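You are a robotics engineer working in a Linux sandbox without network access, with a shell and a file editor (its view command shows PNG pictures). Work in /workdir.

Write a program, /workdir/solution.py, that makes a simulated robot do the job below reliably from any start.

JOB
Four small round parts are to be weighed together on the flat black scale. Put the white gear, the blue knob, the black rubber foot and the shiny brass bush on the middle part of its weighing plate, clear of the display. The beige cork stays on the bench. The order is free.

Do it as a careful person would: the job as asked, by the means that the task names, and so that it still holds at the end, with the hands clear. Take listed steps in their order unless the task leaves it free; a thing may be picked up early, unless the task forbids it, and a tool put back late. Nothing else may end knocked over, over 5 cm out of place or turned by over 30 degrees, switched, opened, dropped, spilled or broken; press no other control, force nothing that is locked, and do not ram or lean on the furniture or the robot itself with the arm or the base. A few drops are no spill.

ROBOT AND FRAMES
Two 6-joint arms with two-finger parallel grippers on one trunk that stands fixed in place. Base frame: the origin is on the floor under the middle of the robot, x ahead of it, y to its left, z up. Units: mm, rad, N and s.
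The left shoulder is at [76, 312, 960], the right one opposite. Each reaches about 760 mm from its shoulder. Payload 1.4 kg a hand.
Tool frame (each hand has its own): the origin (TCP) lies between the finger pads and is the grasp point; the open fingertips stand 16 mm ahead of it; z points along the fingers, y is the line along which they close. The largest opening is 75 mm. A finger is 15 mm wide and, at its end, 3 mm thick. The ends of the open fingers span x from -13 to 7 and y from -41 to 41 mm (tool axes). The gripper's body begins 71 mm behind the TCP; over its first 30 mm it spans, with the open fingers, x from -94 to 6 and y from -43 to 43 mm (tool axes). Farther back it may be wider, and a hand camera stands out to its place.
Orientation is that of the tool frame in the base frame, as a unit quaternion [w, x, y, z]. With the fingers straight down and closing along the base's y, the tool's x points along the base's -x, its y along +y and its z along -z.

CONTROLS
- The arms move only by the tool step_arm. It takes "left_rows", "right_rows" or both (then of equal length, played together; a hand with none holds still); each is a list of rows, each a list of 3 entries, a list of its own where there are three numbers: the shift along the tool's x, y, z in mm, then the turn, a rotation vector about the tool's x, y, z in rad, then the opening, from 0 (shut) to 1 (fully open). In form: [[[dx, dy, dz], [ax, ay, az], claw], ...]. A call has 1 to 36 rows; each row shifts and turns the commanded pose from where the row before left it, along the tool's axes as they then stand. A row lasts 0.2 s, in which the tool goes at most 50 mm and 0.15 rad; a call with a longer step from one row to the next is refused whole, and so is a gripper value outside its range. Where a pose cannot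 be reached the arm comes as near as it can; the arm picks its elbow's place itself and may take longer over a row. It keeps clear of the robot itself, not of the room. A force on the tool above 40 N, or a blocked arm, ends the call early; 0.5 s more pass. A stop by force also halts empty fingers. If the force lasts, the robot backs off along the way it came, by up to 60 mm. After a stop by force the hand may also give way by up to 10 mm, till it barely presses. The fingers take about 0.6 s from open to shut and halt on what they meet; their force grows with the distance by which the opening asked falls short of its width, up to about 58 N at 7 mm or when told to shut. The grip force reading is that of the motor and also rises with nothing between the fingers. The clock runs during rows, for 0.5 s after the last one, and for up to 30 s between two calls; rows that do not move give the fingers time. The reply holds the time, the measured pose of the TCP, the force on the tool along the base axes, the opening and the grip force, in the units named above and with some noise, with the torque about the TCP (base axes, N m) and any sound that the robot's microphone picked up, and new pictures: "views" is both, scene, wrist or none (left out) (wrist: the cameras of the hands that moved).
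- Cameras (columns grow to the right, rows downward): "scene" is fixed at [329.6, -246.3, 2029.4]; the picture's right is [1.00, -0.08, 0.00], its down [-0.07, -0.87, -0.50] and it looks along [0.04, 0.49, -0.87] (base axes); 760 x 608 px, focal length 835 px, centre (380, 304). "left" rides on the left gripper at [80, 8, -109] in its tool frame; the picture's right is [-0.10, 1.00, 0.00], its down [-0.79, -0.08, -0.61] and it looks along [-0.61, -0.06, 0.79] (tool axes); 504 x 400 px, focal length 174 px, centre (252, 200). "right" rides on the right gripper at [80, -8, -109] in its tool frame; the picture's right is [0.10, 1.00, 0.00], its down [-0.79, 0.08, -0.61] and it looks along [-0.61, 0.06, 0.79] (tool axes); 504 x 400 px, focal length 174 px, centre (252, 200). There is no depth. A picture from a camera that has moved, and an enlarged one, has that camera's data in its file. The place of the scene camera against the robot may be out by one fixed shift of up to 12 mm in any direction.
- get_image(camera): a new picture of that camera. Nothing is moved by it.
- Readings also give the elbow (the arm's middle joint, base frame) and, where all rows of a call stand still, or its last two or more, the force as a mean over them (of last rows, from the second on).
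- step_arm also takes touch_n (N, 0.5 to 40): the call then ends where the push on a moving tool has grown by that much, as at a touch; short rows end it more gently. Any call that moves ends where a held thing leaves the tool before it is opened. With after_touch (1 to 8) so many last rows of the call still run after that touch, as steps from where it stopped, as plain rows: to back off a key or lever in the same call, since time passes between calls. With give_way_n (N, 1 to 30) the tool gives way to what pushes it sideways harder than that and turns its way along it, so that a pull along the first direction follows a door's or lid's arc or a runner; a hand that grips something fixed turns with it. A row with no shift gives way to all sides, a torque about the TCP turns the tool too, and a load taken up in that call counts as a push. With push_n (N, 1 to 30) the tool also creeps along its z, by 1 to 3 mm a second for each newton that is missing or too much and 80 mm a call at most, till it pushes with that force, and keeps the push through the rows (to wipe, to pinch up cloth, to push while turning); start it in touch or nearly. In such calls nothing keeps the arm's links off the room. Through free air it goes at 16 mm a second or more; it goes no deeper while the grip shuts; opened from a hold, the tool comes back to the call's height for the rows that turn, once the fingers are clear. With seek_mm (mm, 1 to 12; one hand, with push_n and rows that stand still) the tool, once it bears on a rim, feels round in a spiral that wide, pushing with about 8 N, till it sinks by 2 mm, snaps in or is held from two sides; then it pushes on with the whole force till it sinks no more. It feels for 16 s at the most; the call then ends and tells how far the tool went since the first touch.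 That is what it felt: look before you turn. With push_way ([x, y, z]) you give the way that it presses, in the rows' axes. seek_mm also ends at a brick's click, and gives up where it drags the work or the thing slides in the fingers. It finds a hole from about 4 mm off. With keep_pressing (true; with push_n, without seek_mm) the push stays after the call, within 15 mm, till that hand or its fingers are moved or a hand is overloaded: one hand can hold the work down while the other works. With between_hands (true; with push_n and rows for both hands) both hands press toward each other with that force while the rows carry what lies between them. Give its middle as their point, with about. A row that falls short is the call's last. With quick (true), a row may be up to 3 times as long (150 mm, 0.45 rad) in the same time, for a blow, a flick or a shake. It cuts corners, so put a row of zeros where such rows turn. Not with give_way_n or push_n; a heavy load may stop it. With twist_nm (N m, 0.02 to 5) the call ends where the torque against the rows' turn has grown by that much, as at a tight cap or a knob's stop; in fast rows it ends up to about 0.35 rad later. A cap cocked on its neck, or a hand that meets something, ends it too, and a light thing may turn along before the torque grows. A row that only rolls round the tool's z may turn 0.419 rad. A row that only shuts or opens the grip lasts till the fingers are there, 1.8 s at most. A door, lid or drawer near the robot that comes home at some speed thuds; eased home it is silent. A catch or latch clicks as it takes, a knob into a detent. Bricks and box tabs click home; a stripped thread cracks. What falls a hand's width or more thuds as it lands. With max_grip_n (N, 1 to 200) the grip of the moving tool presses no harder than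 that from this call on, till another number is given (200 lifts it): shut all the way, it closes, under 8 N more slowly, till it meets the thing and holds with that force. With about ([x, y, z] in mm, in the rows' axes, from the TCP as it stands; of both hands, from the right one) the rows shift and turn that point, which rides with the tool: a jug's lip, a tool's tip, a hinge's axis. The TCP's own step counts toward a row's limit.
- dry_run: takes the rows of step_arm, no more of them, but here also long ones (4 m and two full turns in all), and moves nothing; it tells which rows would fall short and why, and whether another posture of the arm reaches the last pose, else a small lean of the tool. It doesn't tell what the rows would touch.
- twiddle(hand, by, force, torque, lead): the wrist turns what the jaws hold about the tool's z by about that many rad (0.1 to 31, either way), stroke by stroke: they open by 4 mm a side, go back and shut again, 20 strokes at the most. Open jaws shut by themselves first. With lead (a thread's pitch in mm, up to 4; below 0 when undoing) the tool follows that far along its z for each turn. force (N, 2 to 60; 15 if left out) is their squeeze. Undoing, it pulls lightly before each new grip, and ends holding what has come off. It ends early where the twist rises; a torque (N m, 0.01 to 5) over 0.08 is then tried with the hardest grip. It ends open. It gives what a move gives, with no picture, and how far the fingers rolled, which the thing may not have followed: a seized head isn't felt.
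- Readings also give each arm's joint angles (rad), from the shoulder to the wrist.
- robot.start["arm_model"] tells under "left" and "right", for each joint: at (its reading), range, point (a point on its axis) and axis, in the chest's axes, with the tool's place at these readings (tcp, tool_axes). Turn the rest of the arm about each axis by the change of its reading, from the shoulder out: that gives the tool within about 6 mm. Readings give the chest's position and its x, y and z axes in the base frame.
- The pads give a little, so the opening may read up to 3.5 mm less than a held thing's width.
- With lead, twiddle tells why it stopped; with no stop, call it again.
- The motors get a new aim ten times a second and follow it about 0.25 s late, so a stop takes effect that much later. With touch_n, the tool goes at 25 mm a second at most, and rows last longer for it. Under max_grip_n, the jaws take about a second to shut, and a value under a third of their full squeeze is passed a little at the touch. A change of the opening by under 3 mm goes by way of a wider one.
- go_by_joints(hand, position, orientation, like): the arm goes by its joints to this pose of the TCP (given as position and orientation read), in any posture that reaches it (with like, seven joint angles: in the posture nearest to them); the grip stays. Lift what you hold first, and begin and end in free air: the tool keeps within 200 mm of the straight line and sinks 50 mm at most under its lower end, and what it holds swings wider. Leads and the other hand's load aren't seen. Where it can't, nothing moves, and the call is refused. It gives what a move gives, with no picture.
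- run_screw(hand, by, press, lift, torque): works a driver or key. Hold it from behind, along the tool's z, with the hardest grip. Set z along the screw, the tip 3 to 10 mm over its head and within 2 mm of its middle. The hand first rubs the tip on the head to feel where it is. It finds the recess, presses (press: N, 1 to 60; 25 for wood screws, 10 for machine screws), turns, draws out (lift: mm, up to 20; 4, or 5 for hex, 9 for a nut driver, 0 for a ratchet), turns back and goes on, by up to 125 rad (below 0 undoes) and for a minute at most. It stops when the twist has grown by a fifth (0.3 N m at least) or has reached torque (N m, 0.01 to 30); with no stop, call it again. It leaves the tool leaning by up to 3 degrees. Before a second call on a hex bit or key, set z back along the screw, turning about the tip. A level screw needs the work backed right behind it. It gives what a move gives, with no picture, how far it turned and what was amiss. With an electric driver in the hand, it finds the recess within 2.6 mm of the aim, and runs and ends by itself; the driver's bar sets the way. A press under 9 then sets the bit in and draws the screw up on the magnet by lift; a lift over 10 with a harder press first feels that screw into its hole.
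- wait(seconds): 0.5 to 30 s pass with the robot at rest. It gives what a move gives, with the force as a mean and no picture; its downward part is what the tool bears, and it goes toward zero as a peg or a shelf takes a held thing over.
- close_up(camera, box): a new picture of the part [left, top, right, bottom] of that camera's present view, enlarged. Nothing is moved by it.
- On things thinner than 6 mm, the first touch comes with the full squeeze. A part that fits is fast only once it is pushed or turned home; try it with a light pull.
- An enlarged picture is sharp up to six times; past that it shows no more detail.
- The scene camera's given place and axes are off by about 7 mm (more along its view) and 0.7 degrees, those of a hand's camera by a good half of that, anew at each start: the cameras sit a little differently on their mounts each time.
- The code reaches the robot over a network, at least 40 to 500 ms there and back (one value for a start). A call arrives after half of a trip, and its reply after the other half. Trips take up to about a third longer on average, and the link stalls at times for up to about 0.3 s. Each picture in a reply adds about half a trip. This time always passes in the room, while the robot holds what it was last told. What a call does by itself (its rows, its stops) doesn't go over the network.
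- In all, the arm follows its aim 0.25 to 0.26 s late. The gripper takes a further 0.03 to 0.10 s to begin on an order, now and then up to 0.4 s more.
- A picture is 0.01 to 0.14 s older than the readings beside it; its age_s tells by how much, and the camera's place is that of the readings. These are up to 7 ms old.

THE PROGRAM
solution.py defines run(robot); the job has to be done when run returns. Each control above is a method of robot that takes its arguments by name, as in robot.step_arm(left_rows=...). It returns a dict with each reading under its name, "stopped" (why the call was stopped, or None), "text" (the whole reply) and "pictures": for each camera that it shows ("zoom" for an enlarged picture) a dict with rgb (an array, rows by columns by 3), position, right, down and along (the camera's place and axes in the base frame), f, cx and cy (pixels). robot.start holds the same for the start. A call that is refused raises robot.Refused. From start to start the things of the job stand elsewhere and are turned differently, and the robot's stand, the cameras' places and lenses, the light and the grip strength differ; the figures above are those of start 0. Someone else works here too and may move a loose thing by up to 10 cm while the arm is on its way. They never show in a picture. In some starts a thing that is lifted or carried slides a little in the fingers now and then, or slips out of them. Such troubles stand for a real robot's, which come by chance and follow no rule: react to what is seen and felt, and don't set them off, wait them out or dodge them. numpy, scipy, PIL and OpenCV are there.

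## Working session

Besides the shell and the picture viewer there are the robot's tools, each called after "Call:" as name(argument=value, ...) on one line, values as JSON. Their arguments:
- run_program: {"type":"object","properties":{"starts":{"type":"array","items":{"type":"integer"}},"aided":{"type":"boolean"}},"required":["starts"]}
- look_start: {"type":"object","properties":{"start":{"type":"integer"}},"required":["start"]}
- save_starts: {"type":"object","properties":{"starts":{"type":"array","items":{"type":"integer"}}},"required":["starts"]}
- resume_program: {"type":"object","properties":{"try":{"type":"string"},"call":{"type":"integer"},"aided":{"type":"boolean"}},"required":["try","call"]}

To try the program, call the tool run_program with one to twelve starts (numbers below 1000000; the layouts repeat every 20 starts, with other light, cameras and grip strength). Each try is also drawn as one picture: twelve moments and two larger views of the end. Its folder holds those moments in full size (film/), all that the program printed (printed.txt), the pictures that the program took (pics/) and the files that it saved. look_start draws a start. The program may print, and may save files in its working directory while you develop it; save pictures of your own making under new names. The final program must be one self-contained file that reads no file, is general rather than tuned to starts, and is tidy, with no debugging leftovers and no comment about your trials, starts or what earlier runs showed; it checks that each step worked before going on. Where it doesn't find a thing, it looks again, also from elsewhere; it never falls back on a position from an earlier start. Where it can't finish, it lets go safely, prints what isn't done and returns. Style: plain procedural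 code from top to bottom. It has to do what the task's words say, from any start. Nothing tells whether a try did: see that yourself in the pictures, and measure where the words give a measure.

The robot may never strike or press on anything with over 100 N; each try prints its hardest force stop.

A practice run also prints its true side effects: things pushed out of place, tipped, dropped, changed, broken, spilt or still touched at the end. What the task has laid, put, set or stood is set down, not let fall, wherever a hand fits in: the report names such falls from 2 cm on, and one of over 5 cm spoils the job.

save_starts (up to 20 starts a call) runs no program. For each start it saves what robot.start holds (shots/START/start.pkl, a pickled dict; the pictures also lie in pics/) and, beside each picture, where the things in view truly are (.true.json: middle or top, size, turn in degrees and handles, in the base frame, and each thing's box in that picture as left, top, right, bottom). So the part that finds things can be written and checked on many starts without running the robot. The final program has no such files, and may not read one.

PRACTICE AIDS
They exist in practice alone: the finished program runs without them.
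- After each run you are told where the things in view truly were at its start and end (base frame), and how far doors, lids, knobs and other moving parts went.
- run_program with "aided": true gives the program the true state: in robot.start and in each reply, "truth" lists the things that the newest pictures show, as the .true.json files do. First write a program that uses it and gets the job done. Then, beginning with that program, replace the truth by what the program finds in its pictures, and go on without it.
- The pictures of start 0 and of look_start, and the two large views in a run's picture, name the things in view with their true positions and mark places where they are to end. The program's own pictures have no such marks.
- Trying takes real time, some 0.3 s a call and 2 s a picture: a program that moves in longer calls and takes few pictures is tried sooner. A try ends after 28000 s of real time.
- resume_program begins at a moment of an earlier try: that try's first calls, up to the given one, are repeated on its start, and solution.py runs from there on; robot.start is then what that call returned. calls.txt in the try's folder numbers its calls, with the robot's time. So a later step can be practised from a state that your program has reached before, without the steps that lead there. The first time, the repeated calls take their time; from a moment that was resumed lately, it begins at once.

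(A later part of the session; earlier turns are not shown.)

View /workdir/dev/m0.png

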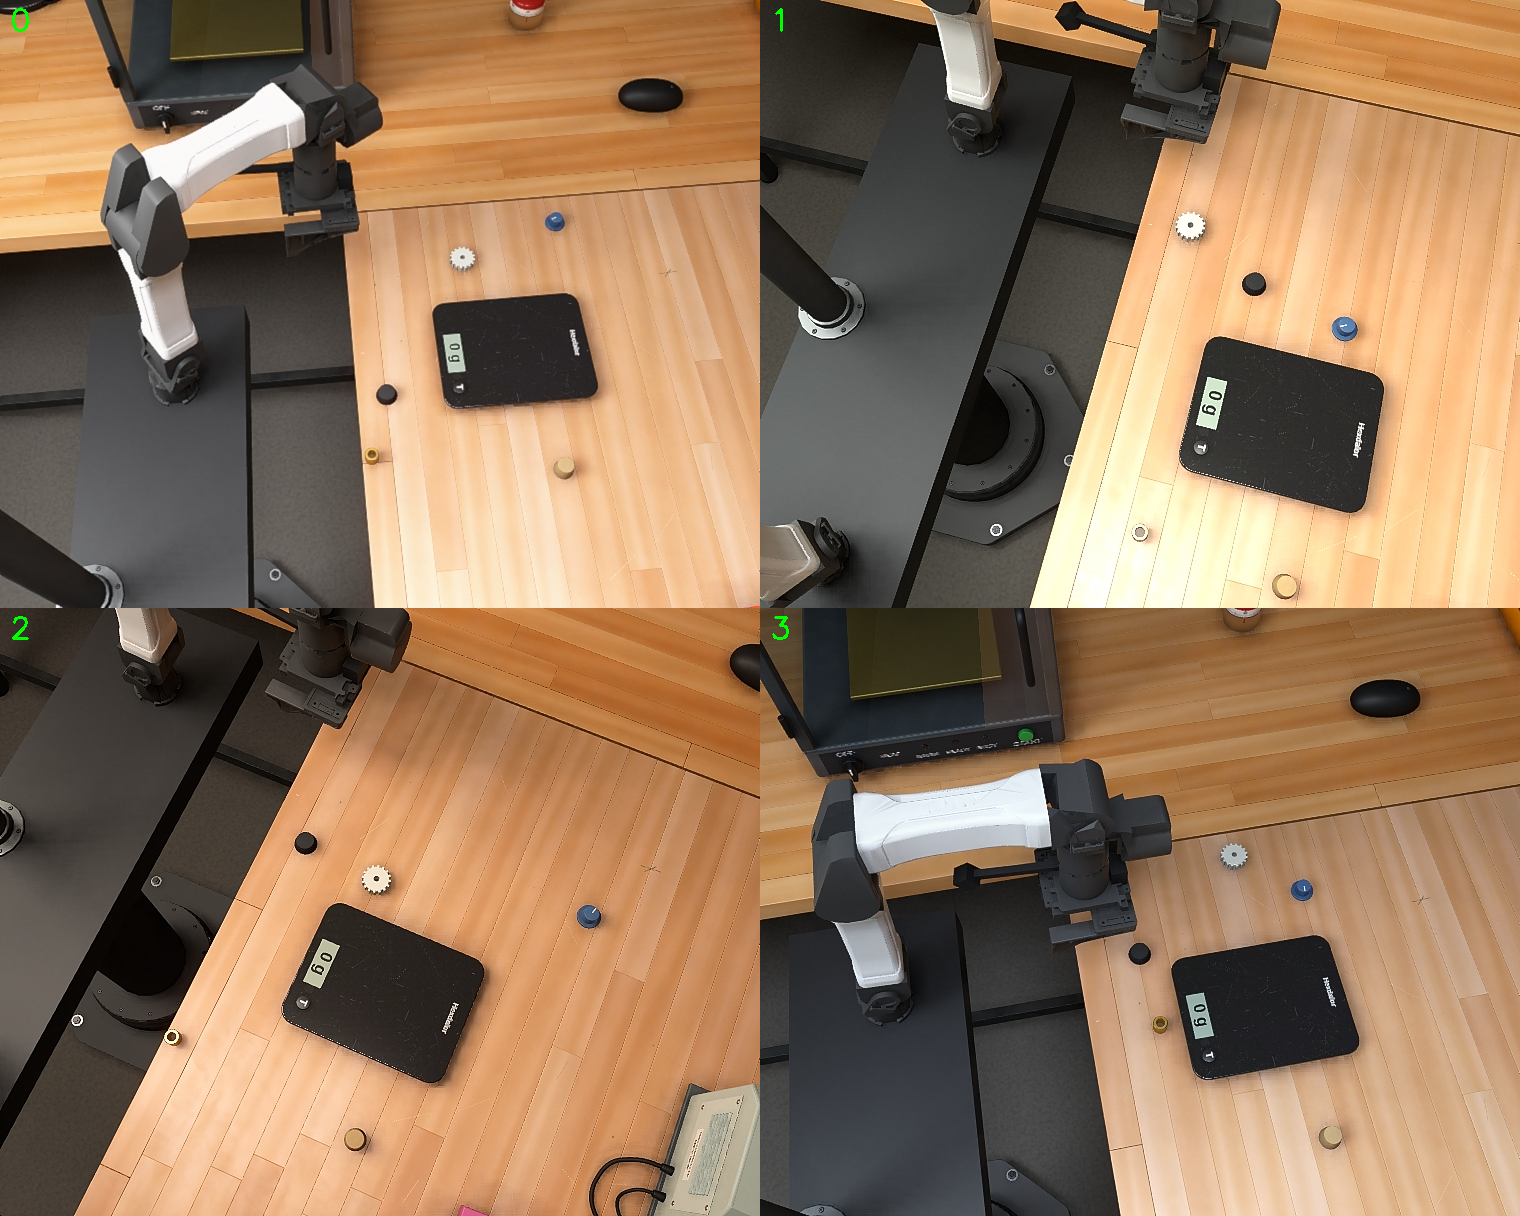

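View /workdir/dev/m1.png

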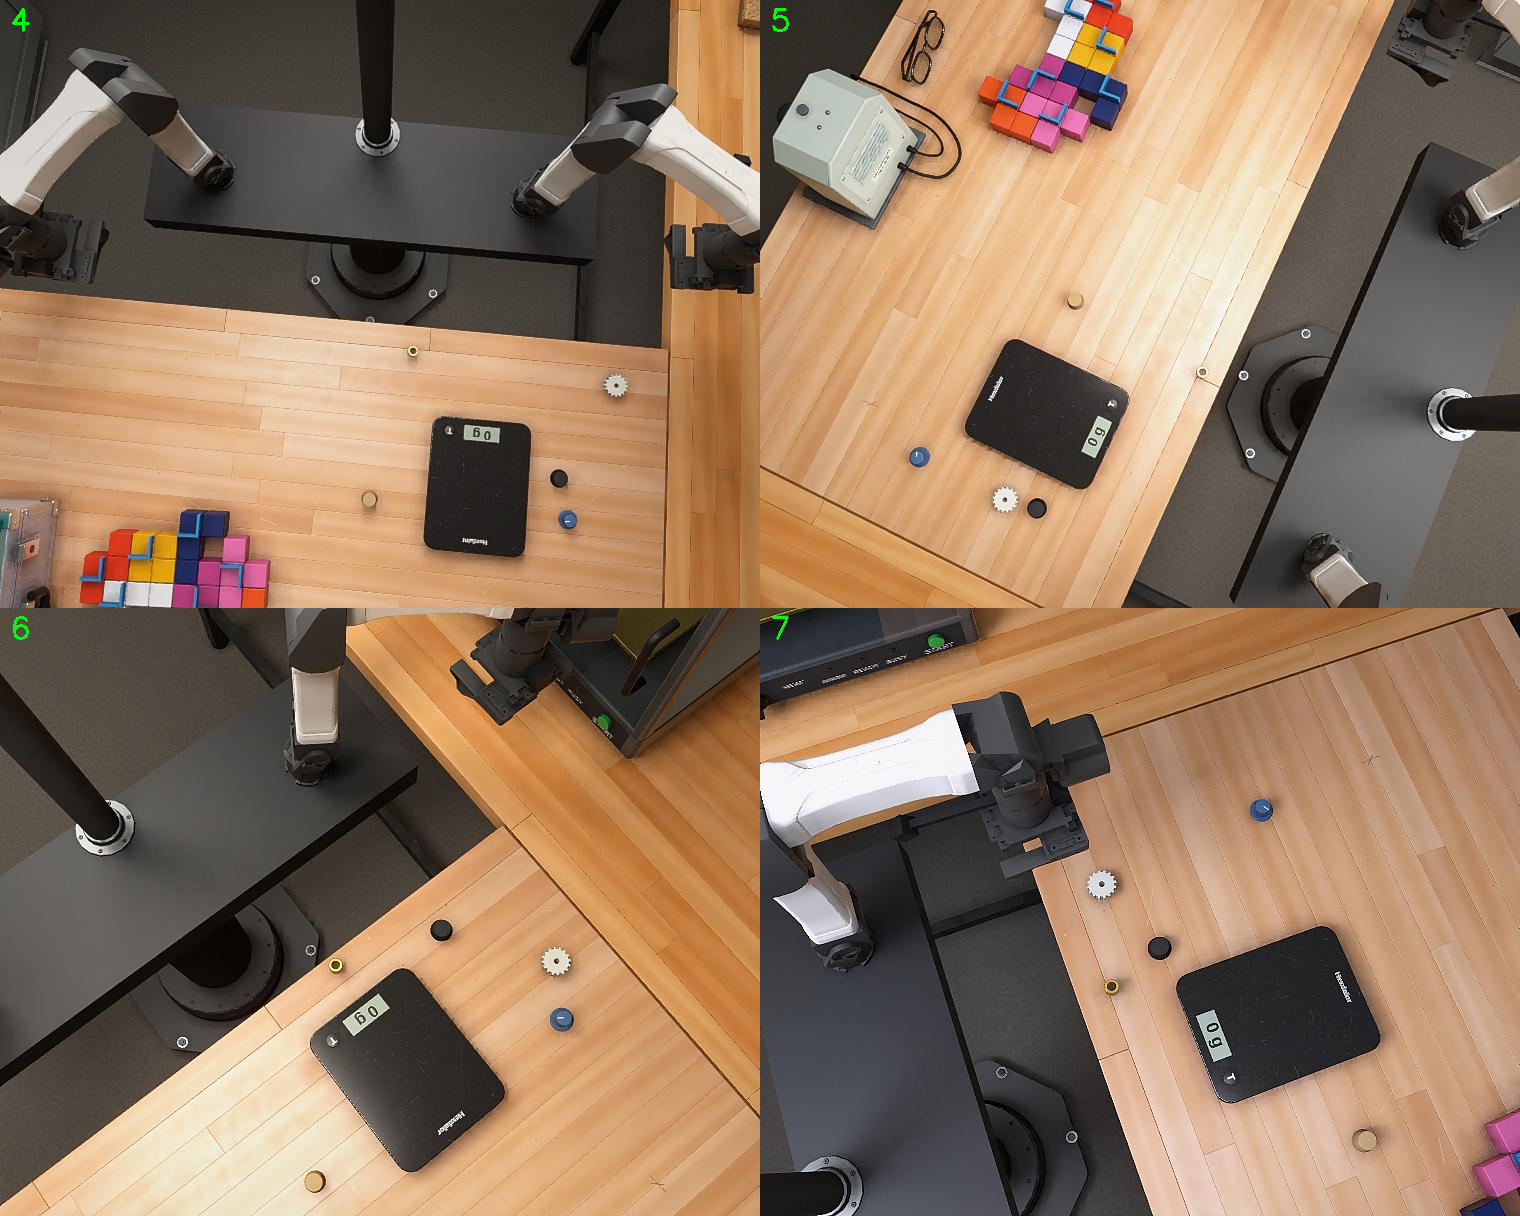

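View /workdir/dev/m2.png

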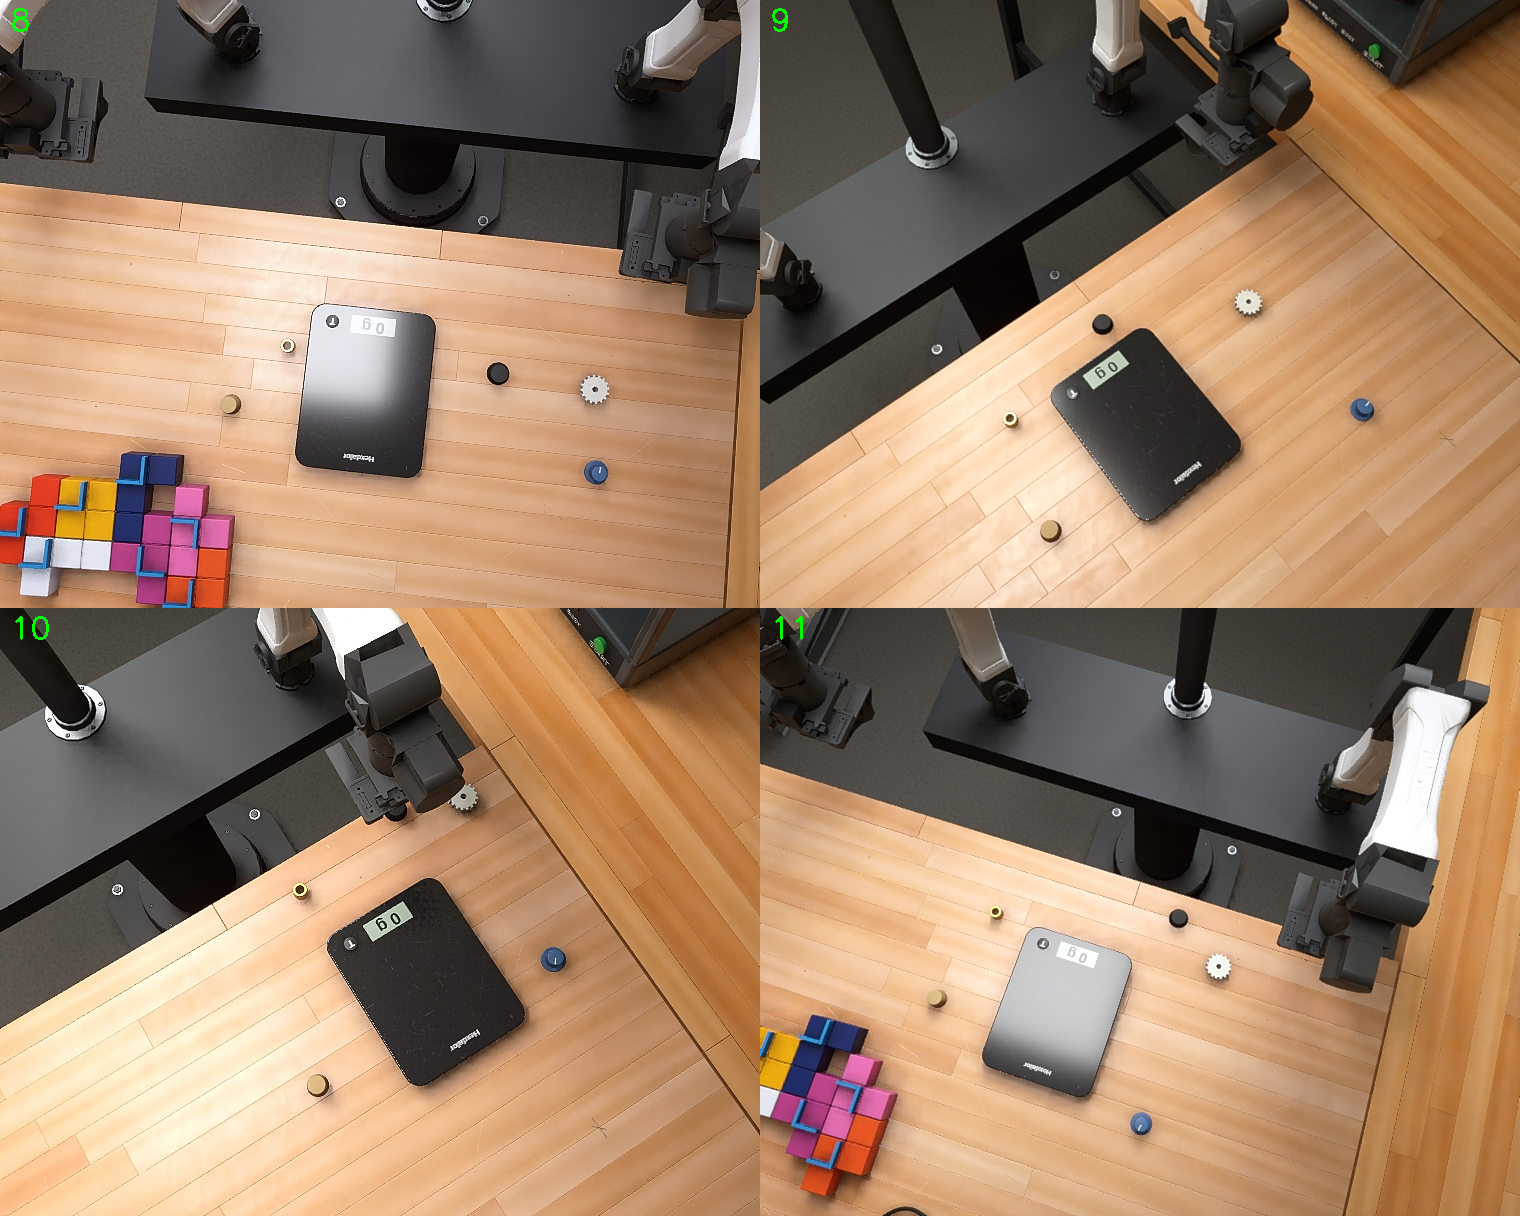

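View /workdir/dev/m3.png

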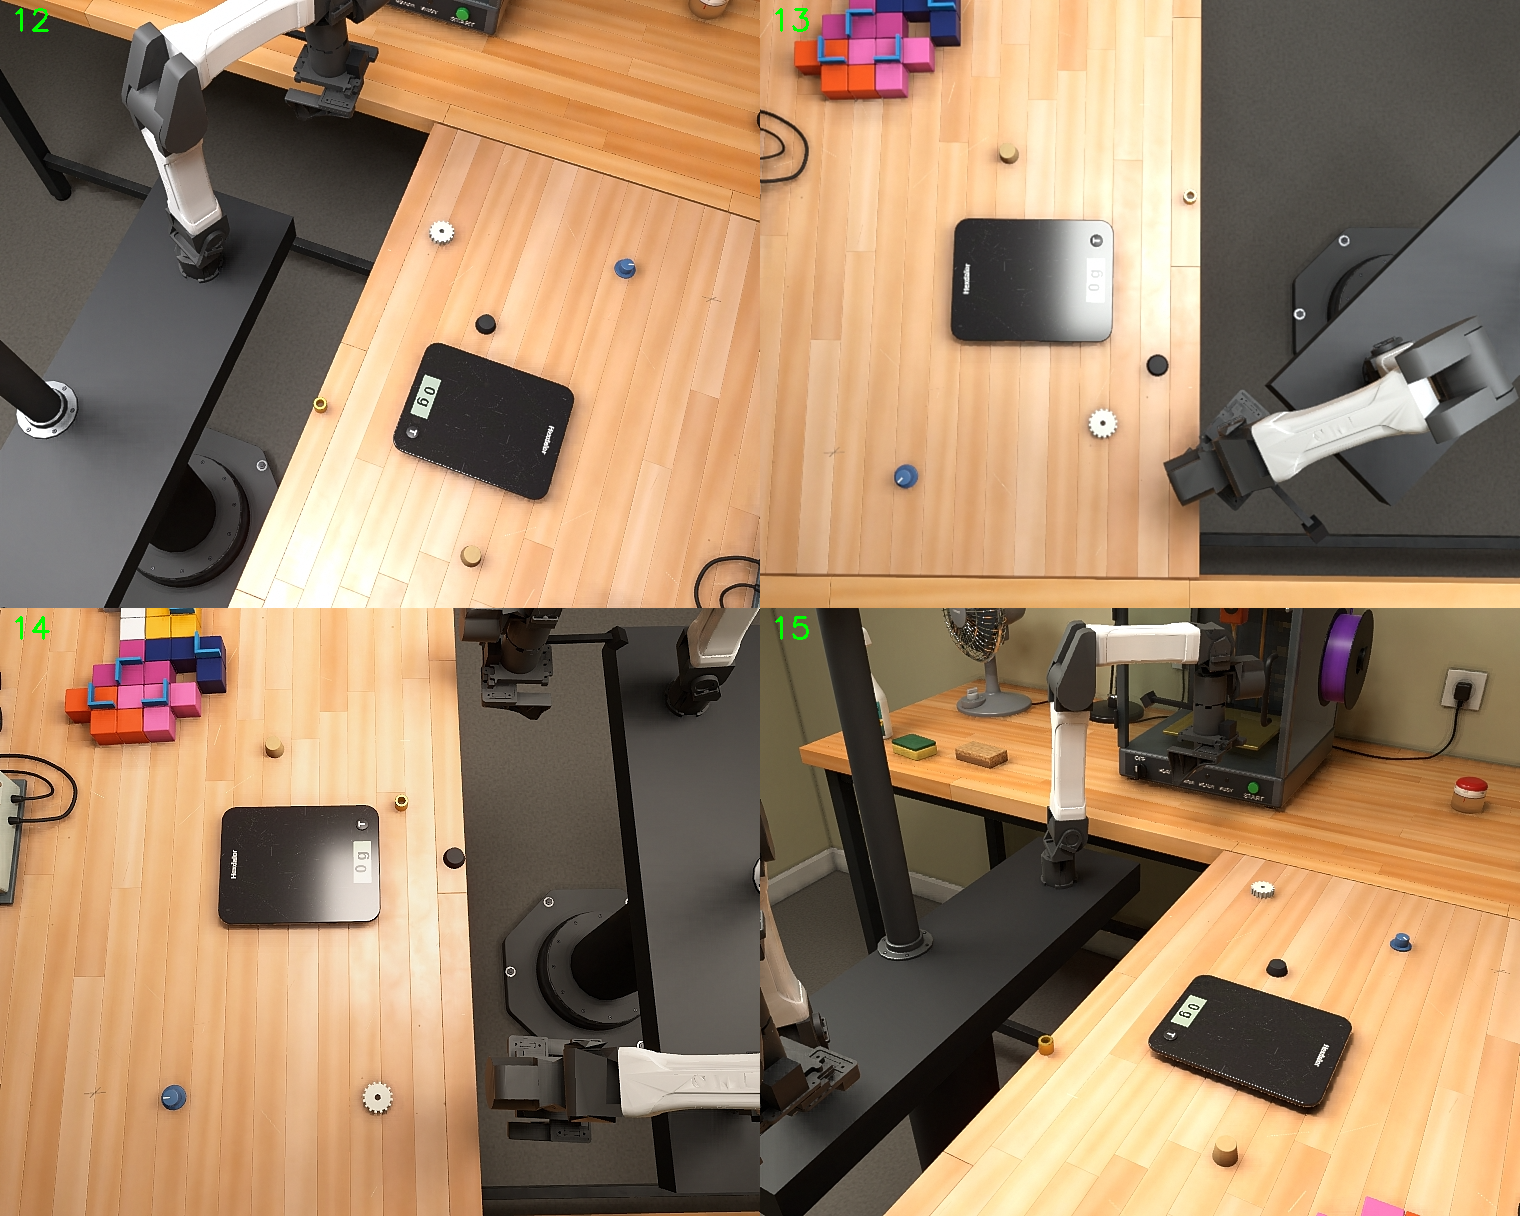

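View /workdir/dev/m4.png

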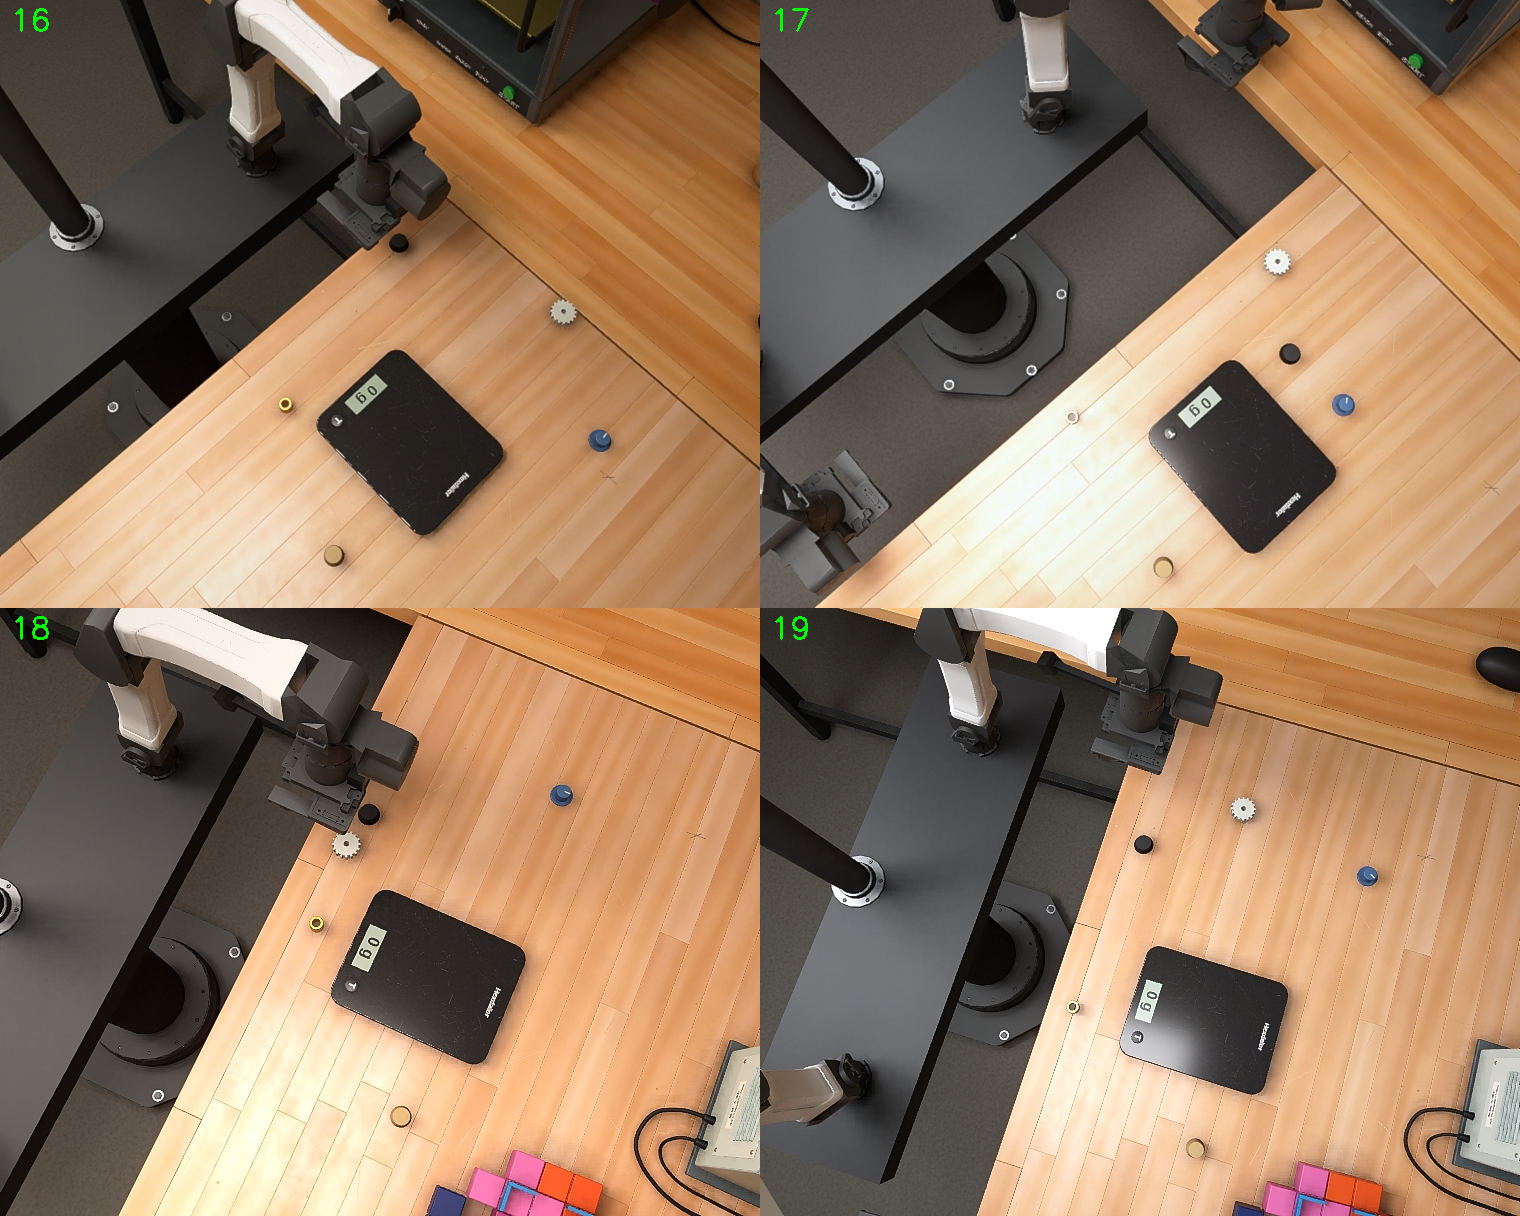

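```bash
cd /workdir; cat > dev/kin.py <<'EOF'
import numpy as np
from scipy.spatial.transform import Rotation as Rot
def rotv(v):
    a=np.linalg.norm(v)
    if a<1e-12: return np.eye(3)
    x,y,z=np.asarray(v)/a
    K=np.array([[0,-z,y],[z,0,-x],[-y,x,0]])
    return np.eye(3)+np.sin(a)*K+(1-np.cos(a))*K@K
def fk(m,q):
    R=np.eye(3); t=np.zeros(3); pts=[]; axs=[]
    for a,p,d in zip(np.array(m['axis']),np.array(m['point']),np.array(q)-m['at']):
        pts.append(R@p+t); axs.append(R@a)
        n=np.linalg.norm(a)
        if n==0: continue
        S=rotv(a/n*d)
        t=t+R@(p-S@p); R=R@S
    return R@np.array(m['tcp'])+t, R@np.array(m['tool_axes']).T, np.array(pts), np.array(axs)
def quat(q): return Rot.from_quat([q[1],q[2],q[3],q[0]]).as_matrix()
EOF
python3 -c "
import sys; sys.path.insert(0,'dev')
from kin import *
import pickle
np.set_printoptions(precision=2,suppress=True)
for i in (0,5,13):
  s=pickle.load(open(f'shots/{i}/start.pkl','rb'))
  for h in ('left','right'):
    m=s['arm_model'][h]
    p,R,pts,axs=fk(m,[0,0,0,np.pi/2,np.pi/2,np.pi/2,0])
    print(i,h,p,R.round(3).tolist()); 
    if i==0: print(pts,axs)
    p,R,_,_=fk(m,m['at']); print(np.abs(R-quat(s[h+'_orientation'])).max())
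    c=s['pictures'][h]
    Rt=quat(s[h+'_orientation'])
    print('cam',Rt.T@(c['position']-s[h+'_position']),Rt.T@c['right'],Rt.T@c['down'],Rt.T@c['along'],c['f'])
for i in range(20):
  s=pickle.load(open(f'shots/{i}/start.pkl','rb'))
  h='left';c=s['pictures'][h];Rt=quat(s[h+'_orientation'])
  print(i,Rt.T@(c['position']-s[h+'_position']),(Rt.T@c['along']).round(3).tolist(),c['f'],c['rgb'].shape,s['pictures']['scene']['rgb'].shape)
"
python3 -c "
import pickle, numpy as np, cv2
ims=[]
for i in (1,3,10,13,14,18):
    s=pickle.load(open(f'/workdir/shots/{i}/start.pkl','rb'))
    ims.append(s['pictures']['left']['rgb'])
cv2.imwrite('/workdir/dev/w.png',np.vstack([np.hstack(ims[:3]),np.hstack(ims[3:])])[:,:,::-1])
"
```

```text
0 left [281.   299.94  83.67] [[-1.0, 0.0, -0.0], [0.0, 1.0, -0.0], [0.0, -0.0, -1.0]]
[[ 60.   300.   -40.9 ]
 [ 79.96 299.96   0.  ]
 [ 79.96 299.96   0.  ]
 [ 79.98 299.94 264.  ]
 [324.97 299.94 323.95]
 [364.54 300.02 249.96]
 [325.02 299.98 214.67]] [[ 0.  0. -1.]
 [ 0.  1.  0.]
 [ 0.  0.  0.]
 [ 0.  1.  0.]
 [ 0.  1.  0.]
 [ 1. -0. -0.]
 [ 0.  0.  1.]]
0.0008150800132347563
cam [  81.08    7.8  -109.87] [-0.1  1.   0. ] [-0.79 -0.08 -0.61] [-0.61 -0.06  0.79] 174.3
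0 right [ 280.98 -299.99   83.66] [[-1.0, 0.0, 0.0], [0.0, 1.0, -0.0], [-0.0, -0.0, -1.0]]
[[  60.   -300.    -40.9 ]
 [  80.04 -299.96    0.  ]
 [  80.04 -299.96    0.  ]
 [  79.96 -300.03  263.97]
 [ 325.   -299.96  324.03]
 [ 364.47 -300.    249.99]
 [ 324.99 -300.02  214.73]] [[ 0.  0.  1.]
 [-0.  1.  0.]
 [ 0.  0.  0.]
 [-0.  1. -0.]
 [-0.  1. -0.]
 [-1. -0.  0.]
 [ 0. -0. -1.]]
0.0002998000049998749
cam [  80.09   -7.78 -108.94] [0.1 1.  0. ] [-0.79  0.08 -0.61] [-0.61  0.06  0.79] 174.3
5 left [280.96 299.97  83.65] [[-1.0, -0.0, -0.0], [-0.0, 1.0, -0.0], [0.0, 0.0, -1.0]]
0.0007081557879495123
cam [  79.55    7.34 -110.07] [-0.1  1.  -0. ] [-0.79 -0.08 -0.61] [-0.61 -0.06  0.79] 174.3
5 right [ 281.   -299.96   83.7 ] [[-1.0, -0.0, 0.0], [-0.0, 1.0, 0.0], [0.0, 0.0, -1.0]]
0.0011001079980560349
cam [  80.05   -7.93 -108.75] [ 0.1  1.  -0. ] [-0.79  0.08 -0.61] [-0.61  0.06  0.79] 174.3
13 left [281.16 300.03  83.68] [[-1.0, -0.0, 0.0], [0.0, 1.0, -0.0], [-0.0, -0.0, -1.0]]
0.000605885888168128
cam [  80.56    8.2  -109.74] [-0.1  1.  -0. ] [-0.79 -0.08 -0.61] [-0.61 -0.06  0.79] 174.3
13 right [ 281.   -299.95   83.64] [[-1.0, -0.0, -0.0], [-0.0, 1.0, -0.0], [0.0, -0.0, -1.0]]
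0.0007920001359976881
cam [  80.02   -7.98 -109.28] [ 0.1  1.  -0. ] [-0.79  0.08 -0.61] [-0.61  0.06  0.79] 174.3
0 [  81.08    7.8  -109.87] [-0.61, -0.06, 0.79] 174.3 (400, 504, 3) (608, 760, 3)
1 [  79.82    7.28 -110.08] [-0.608, -0.06, 0.792] 174.3 (400, 504, 3) (608, 760, 3)
2 [  80.93    8.23 -109.56] [-0.611, -0.059, 0.79] 174.3 (400, 504, 3) (608, 760, 3)
3 [  79.58    8.36 -109.99] [-0.609, -0.059, 0.791] 174.3 (400, 504, 3) (608, 760, 3)
4 [  79.94    8.48 -109.73] [-0.608, -0.06, 0.791] 174.3 (400, 504, 3) (608, 760, 3)
5 [  79.55    7.34 -110.07] [-0.609, -0.058, 0.791] 174.3 (400, 504, 3) (608, 760, 3)
6 [  80.44    7.1  -109.61] [-0.61, -0.058, 0.79] 174.3 (400, 504, 3) (608, 760, 3)
7 [  80.06    7.14 -109.71] [-0.61, -0.058, 0.791] 174.3 (400, 504, 3) (608, 760, 3)
8 [  79.63    7.52 -109.75] [-0.608, -0.058, 0.791] 174.3 (400, 504, 3) (608, 760, 3)
9 [  80.65    8.24 -109.49] [-0.609, -0.06, 0.791] 174.3 (400, 504, 3) (608, 760, 3)
10 [  79.83    8.18 -109.89] [-0.609, -0.058, 0.791] 174.3 (400, 504, 3) (608, 760, 3)
11 [  80.09    6.97 -109.88] [-0.609, -0.059, 0.791] 174.3 (400, 504, 3) (608, 760, 3)
12 [  79.73    8.32 -109.75] [-0.611, -0.06, 0.789] 174.3 (400, 504, 3) (608, 760, 3)
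13 [  80.56    8.2  -109.74] [-0.61, -0.06, 0.79] 174.3 (400, 504, 3) (608, 760, 3)
14 [  79.78    7.61 -109.93] [-0.608, -0.061, 0.792] 174.3 (400, 504, 3) (608, 760, 3)
15 [  79.66    7.52 -109.83] [-0.609, -0.061, 0.791] 174.3 (400, 504, 3) (608, 760, 3)
16 [  80.41    7.26 -109.45] [-0.609, -0.058, 0.791] 174.3 (400, 504, 3) (608, 760, 3)
17 [  80.22    7.35 -110.03] [-0.608, -0.06, 0.792] 174.3 (400, 504, 3) (608, 760, 3)
18 [  80.29    7.32 -110.  ] [-0.608, -0.06, 0.792] 174.3 (400, 504, 3) (608, 760, 3)
19 [  80.77    7.69 -109.85] [-0.608, -0.061, 0.792] 174.3 (400, 504, 3) (608, 760, 3)
```

View /workdir/dev/w.png

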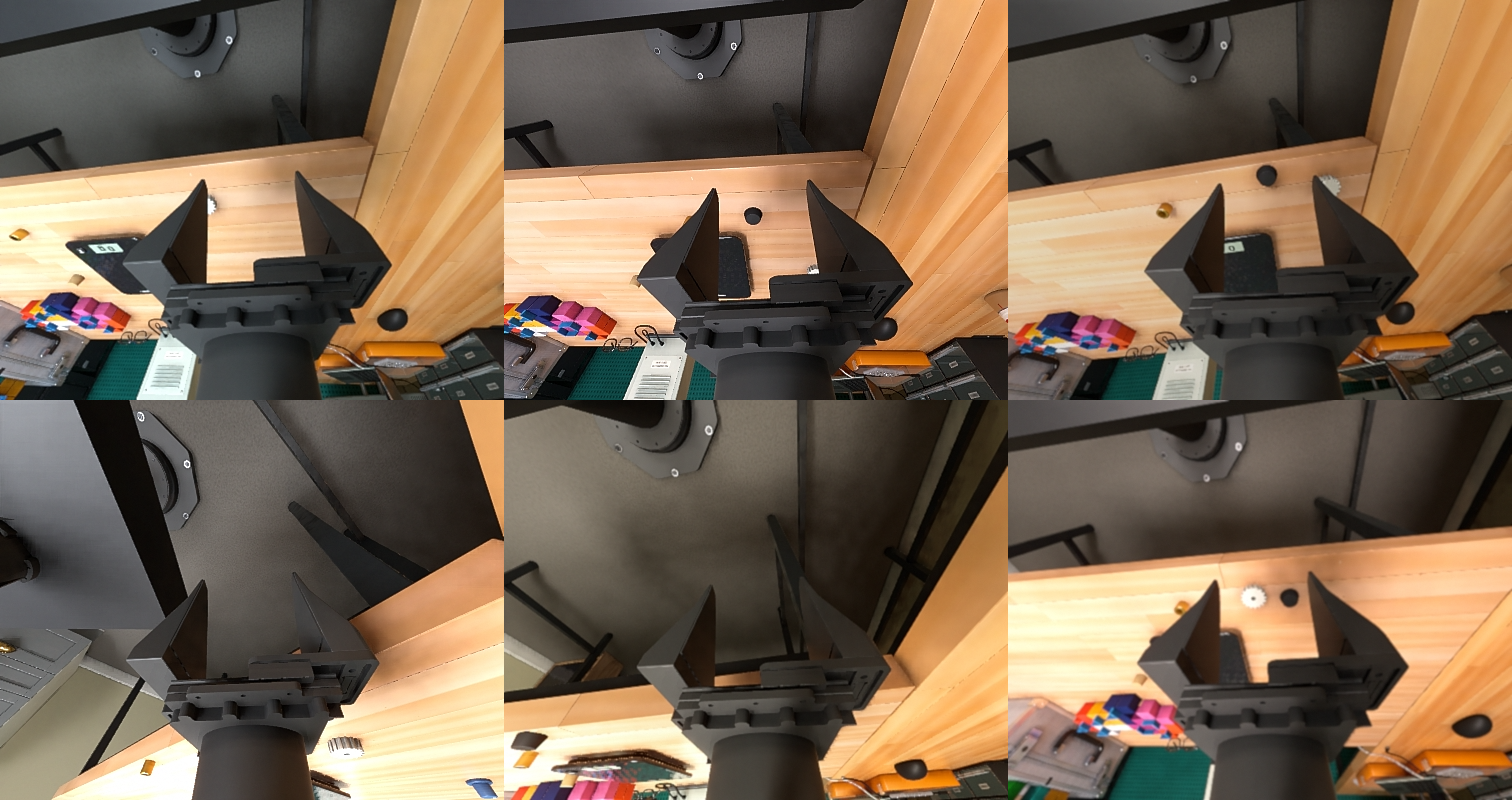

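```bash
cd /workdir; cat > dev/exp_head.py <<'EOF'
import numpy as np, pickle, cv2
from scipy.spatial.transform import Rotation as Rot
np.set_printoptions(precision=2,suppress=True,linewidth=200)
def quat(q): return Rot.from_quat([q[1],q[2],q[3],q[0]]).as_matrix()
def pose(r,h): return np.array(r[h+'_position']), quat(r[h+'_orientation'])
def ori(head,tilt,roll=0):
    return (Rot.from_euler('z',head,degrees=True)*Rot.from_euler('y',180-tilt,degrees=True)*Rot.from_euler('z',roll,degrees=True)).as_matrix()
def rows_to(p0,R0,p1,R1,claw,step=30,turn=0.1):
    w=Rot.from_matrix(R0.T@R1).as_rotvec()
    n=int(max(1,np.ceil(np.linalg.norm(p1-p0)/step),np.ceil(np.linalg.norm(w)/turn)))
    rows=[];R=R0
    for i in range(n):
        rows.append([(R.T@(p1-p0)/n).tolist(),(w/n).tolist(),claw]); R=R@Rot.from_rotvec(w/n).as_matrix()
    return rows
LOG=[]
CMD={}
def show(tag,r,h):
    p,R=pose(r,h); pc,Rc=CMD[h]
    print(tag,'t',r['time_s'],'p',p,'err',p-pc,'rerr',np.degrees(Rot.from_matrix(R@Rc.T).as_rotvec()),'F',r[h+'_force'],'w',r[h+'_width'],r[h+'_grasp_force'],'q',np.array(r[h+'_joint angles']),r['stopped'])
    LOG.append((tag,dict(r)))
def go(robot,h,p,R,claw=1,tag='',step=30,still=0,**k):
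    p=np.array(p,float)
    rows=rows_to(*CMD[h],p,R,claw,step)+[[[0,0,0],[0,0,0],claw]]*still
    r=robot.step_arm(**{h+'_rows':rows},**k); CMD[h]=(p,R); show(tag,r,h); return r
def save(): pickle.dump(LOG,open('log.pkl','wb'))
EOF
cat dev/exp_head.py > solution.py; cat >> solution.py <<'EOF'
def proj(c,P):
    d=np.array(P)-c['position']; z=d@c['along']
    return np.array([c['cx']+c['f']*(d@c['right'])/z,c['cy']+c['f']*(d@c['down'])/z])
def run(robot):
    h='left'
    CMD[h]=pose(robot.start,h)
    p,R=CMD[h]
    sc=robot.start['pictures']['scene']
    for i in range(2): r=go(robot,h,p,R,tag='zero')
    print(r['text'])
    r=go(robot,h,[400,200,1040],ori(-16,0),tag='move')
    for i in range(3): r=go(robot,h,*CMD[h],tag='zero')
    for i in range(4): r=go(robot,h,CMD[h][0]+[2,0,0],CMD[h][1],tag='x+2')
    for i in range(4): r=go(robot,h,CMD[h][0]+[0,2,0],CMD[h][1],tag='y+2')
    for i in range(4): r=go(robot,h,CMD[h][0]+[0,0,2],CMD[h][1],tag='z+2')
    for i in range(6): r=go(robot,h,CMD[h][0]+[0,0,-2],CMD[h][1],tag='z-2')
    r=go(robot,h,[420,180,980],ori(-16,0),tag='low',views='both')
    u,v=proj(sc,np.array(r['left_position'])+[0,0,70])
    z=robot.close_up(camera='scene',box=[int(u-100),int(v-80),int(u+100),int(v+80)]); LOG.append(('zoom',dict(z)))
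    print(z['text'],{k:(v if k!='rgb' else v.shape) for k,v in z['pictures']['zoom'].items()})
    r=go(robot,h,[420,180,1030],ori(-16,0),tag='up')
    r=go(robot,h,[660,288,1030],ori(0,45),tag='tilt',views='both')
    r=go(robot,h,[670,288,985],ori(0,45),tag='tilt',views='both')
    u,v=proj(sc,np.array(r['left_position'])+[-60,0,40])
    z=robot.close_up(camera='scene',box=[int(u-100),int(v-80),int(u+100),int(v+80)]); LOG.append(('zoom',dict(z)))
    z=robot.close_up(camera='left',box=[170,110,340,245]); LOG.append(('zoom',dict(z)))
    print(z['text'],{k:(v if k!='rgb' else v.shape) for k,v in z['pictures']['zoom'].items()})
    r=go(robot,h,*CMD[h],claw=0.5,tag='half',views='wrist')
    r=go(robot,h,*CMD[h],claw=0,tag='shut',views='wrist')
    z=robot.close_up(camera='left',box=[210,150,294,216]); LOG.append(('zoom',dict(z)))
    print(z['text'],{k:(v if k!='rgb' else v.shape) for k,v in z['pictures']['zoom'].items()})
    for x,t in ((700,45),(720,45),(760,45),(760,60),(820,70)):
        d=robot.dry_run(left_rows=rows_to(*CMD[h],np.array([x,300,935]),ori(0,t),0)); print(x,t,d['text'],list(d.keys()))
    save()
EOF
```

```text
(no output)
```

Call:
run_program(starts=[15], aided=true)

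```text
start 15: the program ran to its end; ended at 36 s after 39 calls; force stops 0; side effects: none; picture: runs/002_start15/film.png
truly, at the start (base frame, mm): nylon gear middle [446.0, 337.0, 926.0], turned -120.0 degrees; bench scale pan top [578.0, -19.0, 938.0], turned -90.0 degrees; brass bush middle [341.0, -153.0, 929.0], turned -6.0 degrees; control knob middle [684.0, 288.0, 929.0], turned -43.0 degrees; rubber foot middle [540.0, 140.0, 927.0], turned 165.0 degrees; printer start button middle [310.0, 646.0, 967.0], slid to -0.0 (shut 0.0, open 3.0); printer door middle [186.0, 643.0, 1170.0], turned to 0.0 degrees (shut 0.0, open 115.0); printer heater dial middle [50.0, 641.0, 956.0], turned to 0.0 degrees (shut 0.0, open 90.0); filament printer middle [219.0, 840.0, 1171.0], turned 0.0 degrees; build plate middle [180.0, 851.0, 1018.0], slid to -0.0 (shut 0.0, open 200.0); print head middle [180.0, 809.0, 1282.0], slid to 0.0 (shut -100.0, open 100.0); filament spool middle [407.0, 870.0, 1184.0], turned 0.0 degrees
truly, at the end (base frame, mm): nylon gear middle [446.0, 337.0, 926.0], turned -120.0 degrees; bench scale pan top [578.0, -19.0, 938.0], turned -90.0 degrees; brass bush middle [341.0, -153.0, 929.0], turned -6.0 degrees; control knob middle [684.0, 288.0, 929.0], turned -43.0 degrees; rubber foot middle [540.0, 140.0, 927.0], turned 165.0 degrees; printer start button middle [310.0, 646.0, 967.0], slid to -0.0 (shut 0.0, open 3.0); computer mouse middle [882.0, 642.0, 939.0], turned -98.0 degrees; dial middle [700.0, 860.0, 968.0], turned to 0.0 degrees (shut 0.0, open 355.0); kitchen timer middle [700.0, 860.0, 937.0], turned -10.0 degrees; printer door middle [186.0, 643.0, 1170.0], turned to 0.0 degrees (shut 0.0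, open 115.0); filament spool middle [407.0, 870.0, 1184.0], turned 0.0 degrees
truly, parts that move: printer start button slides from 0 (shut) to 3 (open) mm: -0 at the start, -0 to -0 on the way, -0 at the end; printer door turns from 0 (shut) to 115 (open) degrees: 0 at the start, 0 to 0 on the way, 0 at the end; printer heater dial turns from 0 (shut) to 90 (open) degrees: 0 at the start, 0 to 0 on the way, 0 at the end; build plate slides from 0 (shut) to 200 (open) mm: -0 at the start, -0 to -0 on the way, -0 at the end; print head slides from -100 (shut) to 100 (open) mm: 0 at the start, 0 to 0 on the way, 0 at the end; dial turns from 0 (shut) to 355 (open) degrees: 0 at the start, 0 to 0 on the way, 0 at the end
37] None
z-2 t 24.0 p [ 305.8  380.  1026.9] err [-102.2  172.    -9.1] rerr [ 0.52 -0.42  8.89] F [4.4, 0.5, 3.7] w 74.8 0.0 q [-0.25  0.11  0.    1.52  1.5   1.58 -0.37] None
low t 25.4 p [323.9 355.5 974. ] err [-96.1 175.5  -6. ] rerr [ 0.49 -1.46  8.89] F [0.8, 1.0, 2.1] w 74.8 0.0 q [-0.16  0.13  0.    1.71  1.28  1.58 -0.28] None
3.80 times; it has an f, cx and cy of its own {'position': array([ 769.5, -709.7, 1567. ]), 'right': array([0.88, 0.47, 0.  ]), 'down': array([ 0.25, -0.46, -0.85]), 'along': array([-0.4 ,  0.75, -0.53]), 'f': 2828.6, 'cx': 125.4, 'cy': 672.6, 'age_s': 0.13, 'rgb': (608, 760, 3)}
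up t 27.1 p [ 321.2  355.  1020.8] err [-98.8 175.   -9.2] rerr [ 0.47 -0.76  8.89] F [-5.1, 0.3, -2.7] w 74.8 0.2 q [-0.16  0.14  0.    1.51  1.48  1.58 -0.28] None
tilt t 29.8 p [ 539.1  498.5 1025.8] err [-120.9  210.5   -4.2] rerr [ 0.94 -0.05  8.83] F [-2.3, -2.0, -0.6] w 74.8 0.0 q [-0.43  0.44  0.    1.26  0.67  1.38 -0.21] None
tilt t 31.2 p [551.6 501.7 988.7] err [-118.4  213.7    3.7] rerr [ 1.09 -1.18  8.77] F [2.3, 1.4, 3.7] w 74.8 0.0 q [-0.43  0.47  0.    1.37  0.51  1.38 -0.21] None
2.96 times; it has an f, cx and cy of its own {'position': array([ 417.9,  488.3, 1007.1]), 'right': array([-0.09,  0.99,  0.09]), 'down': array([ 0.12, -0.08,  0.99]), 'along': array([ 0.99,  0.09, -0.11]), 'f': 516.4, 'cx': 243.1, 'cy': 266.7, 'age_s': 0.114, 'rgb': (400, 504, 3)}
half t 33.3 p [551.7 501.6 988.4] err [-118.3  213.6    3.4] rerr [ 1.09 -1.08  8.77] F [1.1, 1.0, 3.0] w 37.8 0.1 q [-0.43  0.47  0.    1.37  0.51  1.38 -0.21] None
shut t 34.6 p [551.7 502.  987.2] err [-118.3  214.     2.2] rerr [ 1.   -1.18  8.98] F [0.1, 0.1, 1.1] w 0.0 44.1 q [-0.43  0.47  0.    1.38  0.51  1.39 -0.2 ] None
6.00 times; it has an f, cx and cy of its own {'position': array([ 418.1,  487.4, 1005.7]), 'right': array([-0.09,  0.99,  0.09]), 'down': array([ 0.12, -0.08,  0.99]), 'along': array([ 0.99,  0.1 , -0.11]), 'f': 1045.6, 'cx': 252.0, 'cy': 302.0, 'age_s': 0.131, 'rgb': (400, 504, 3)}
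700 45 every row is in reach ['stopped', 'text', 'every row is in reach', 'truth', 'pictures']
720 45 every row is in reach ['stopped', 'text', 'every row is in reach', 'truth', 'pictures']
760 45 every row is in reach ['stopped', 'text', 'every row is in reach', 'truth', 'pictures']
760 60 every row is in reach ['stopped', 'text', 'every row is in reach', 'truth', 'pictures']
820 70 every row is in reach ['stopped', 'text', 'every row is in reach', 'truth', 'pictures']
```

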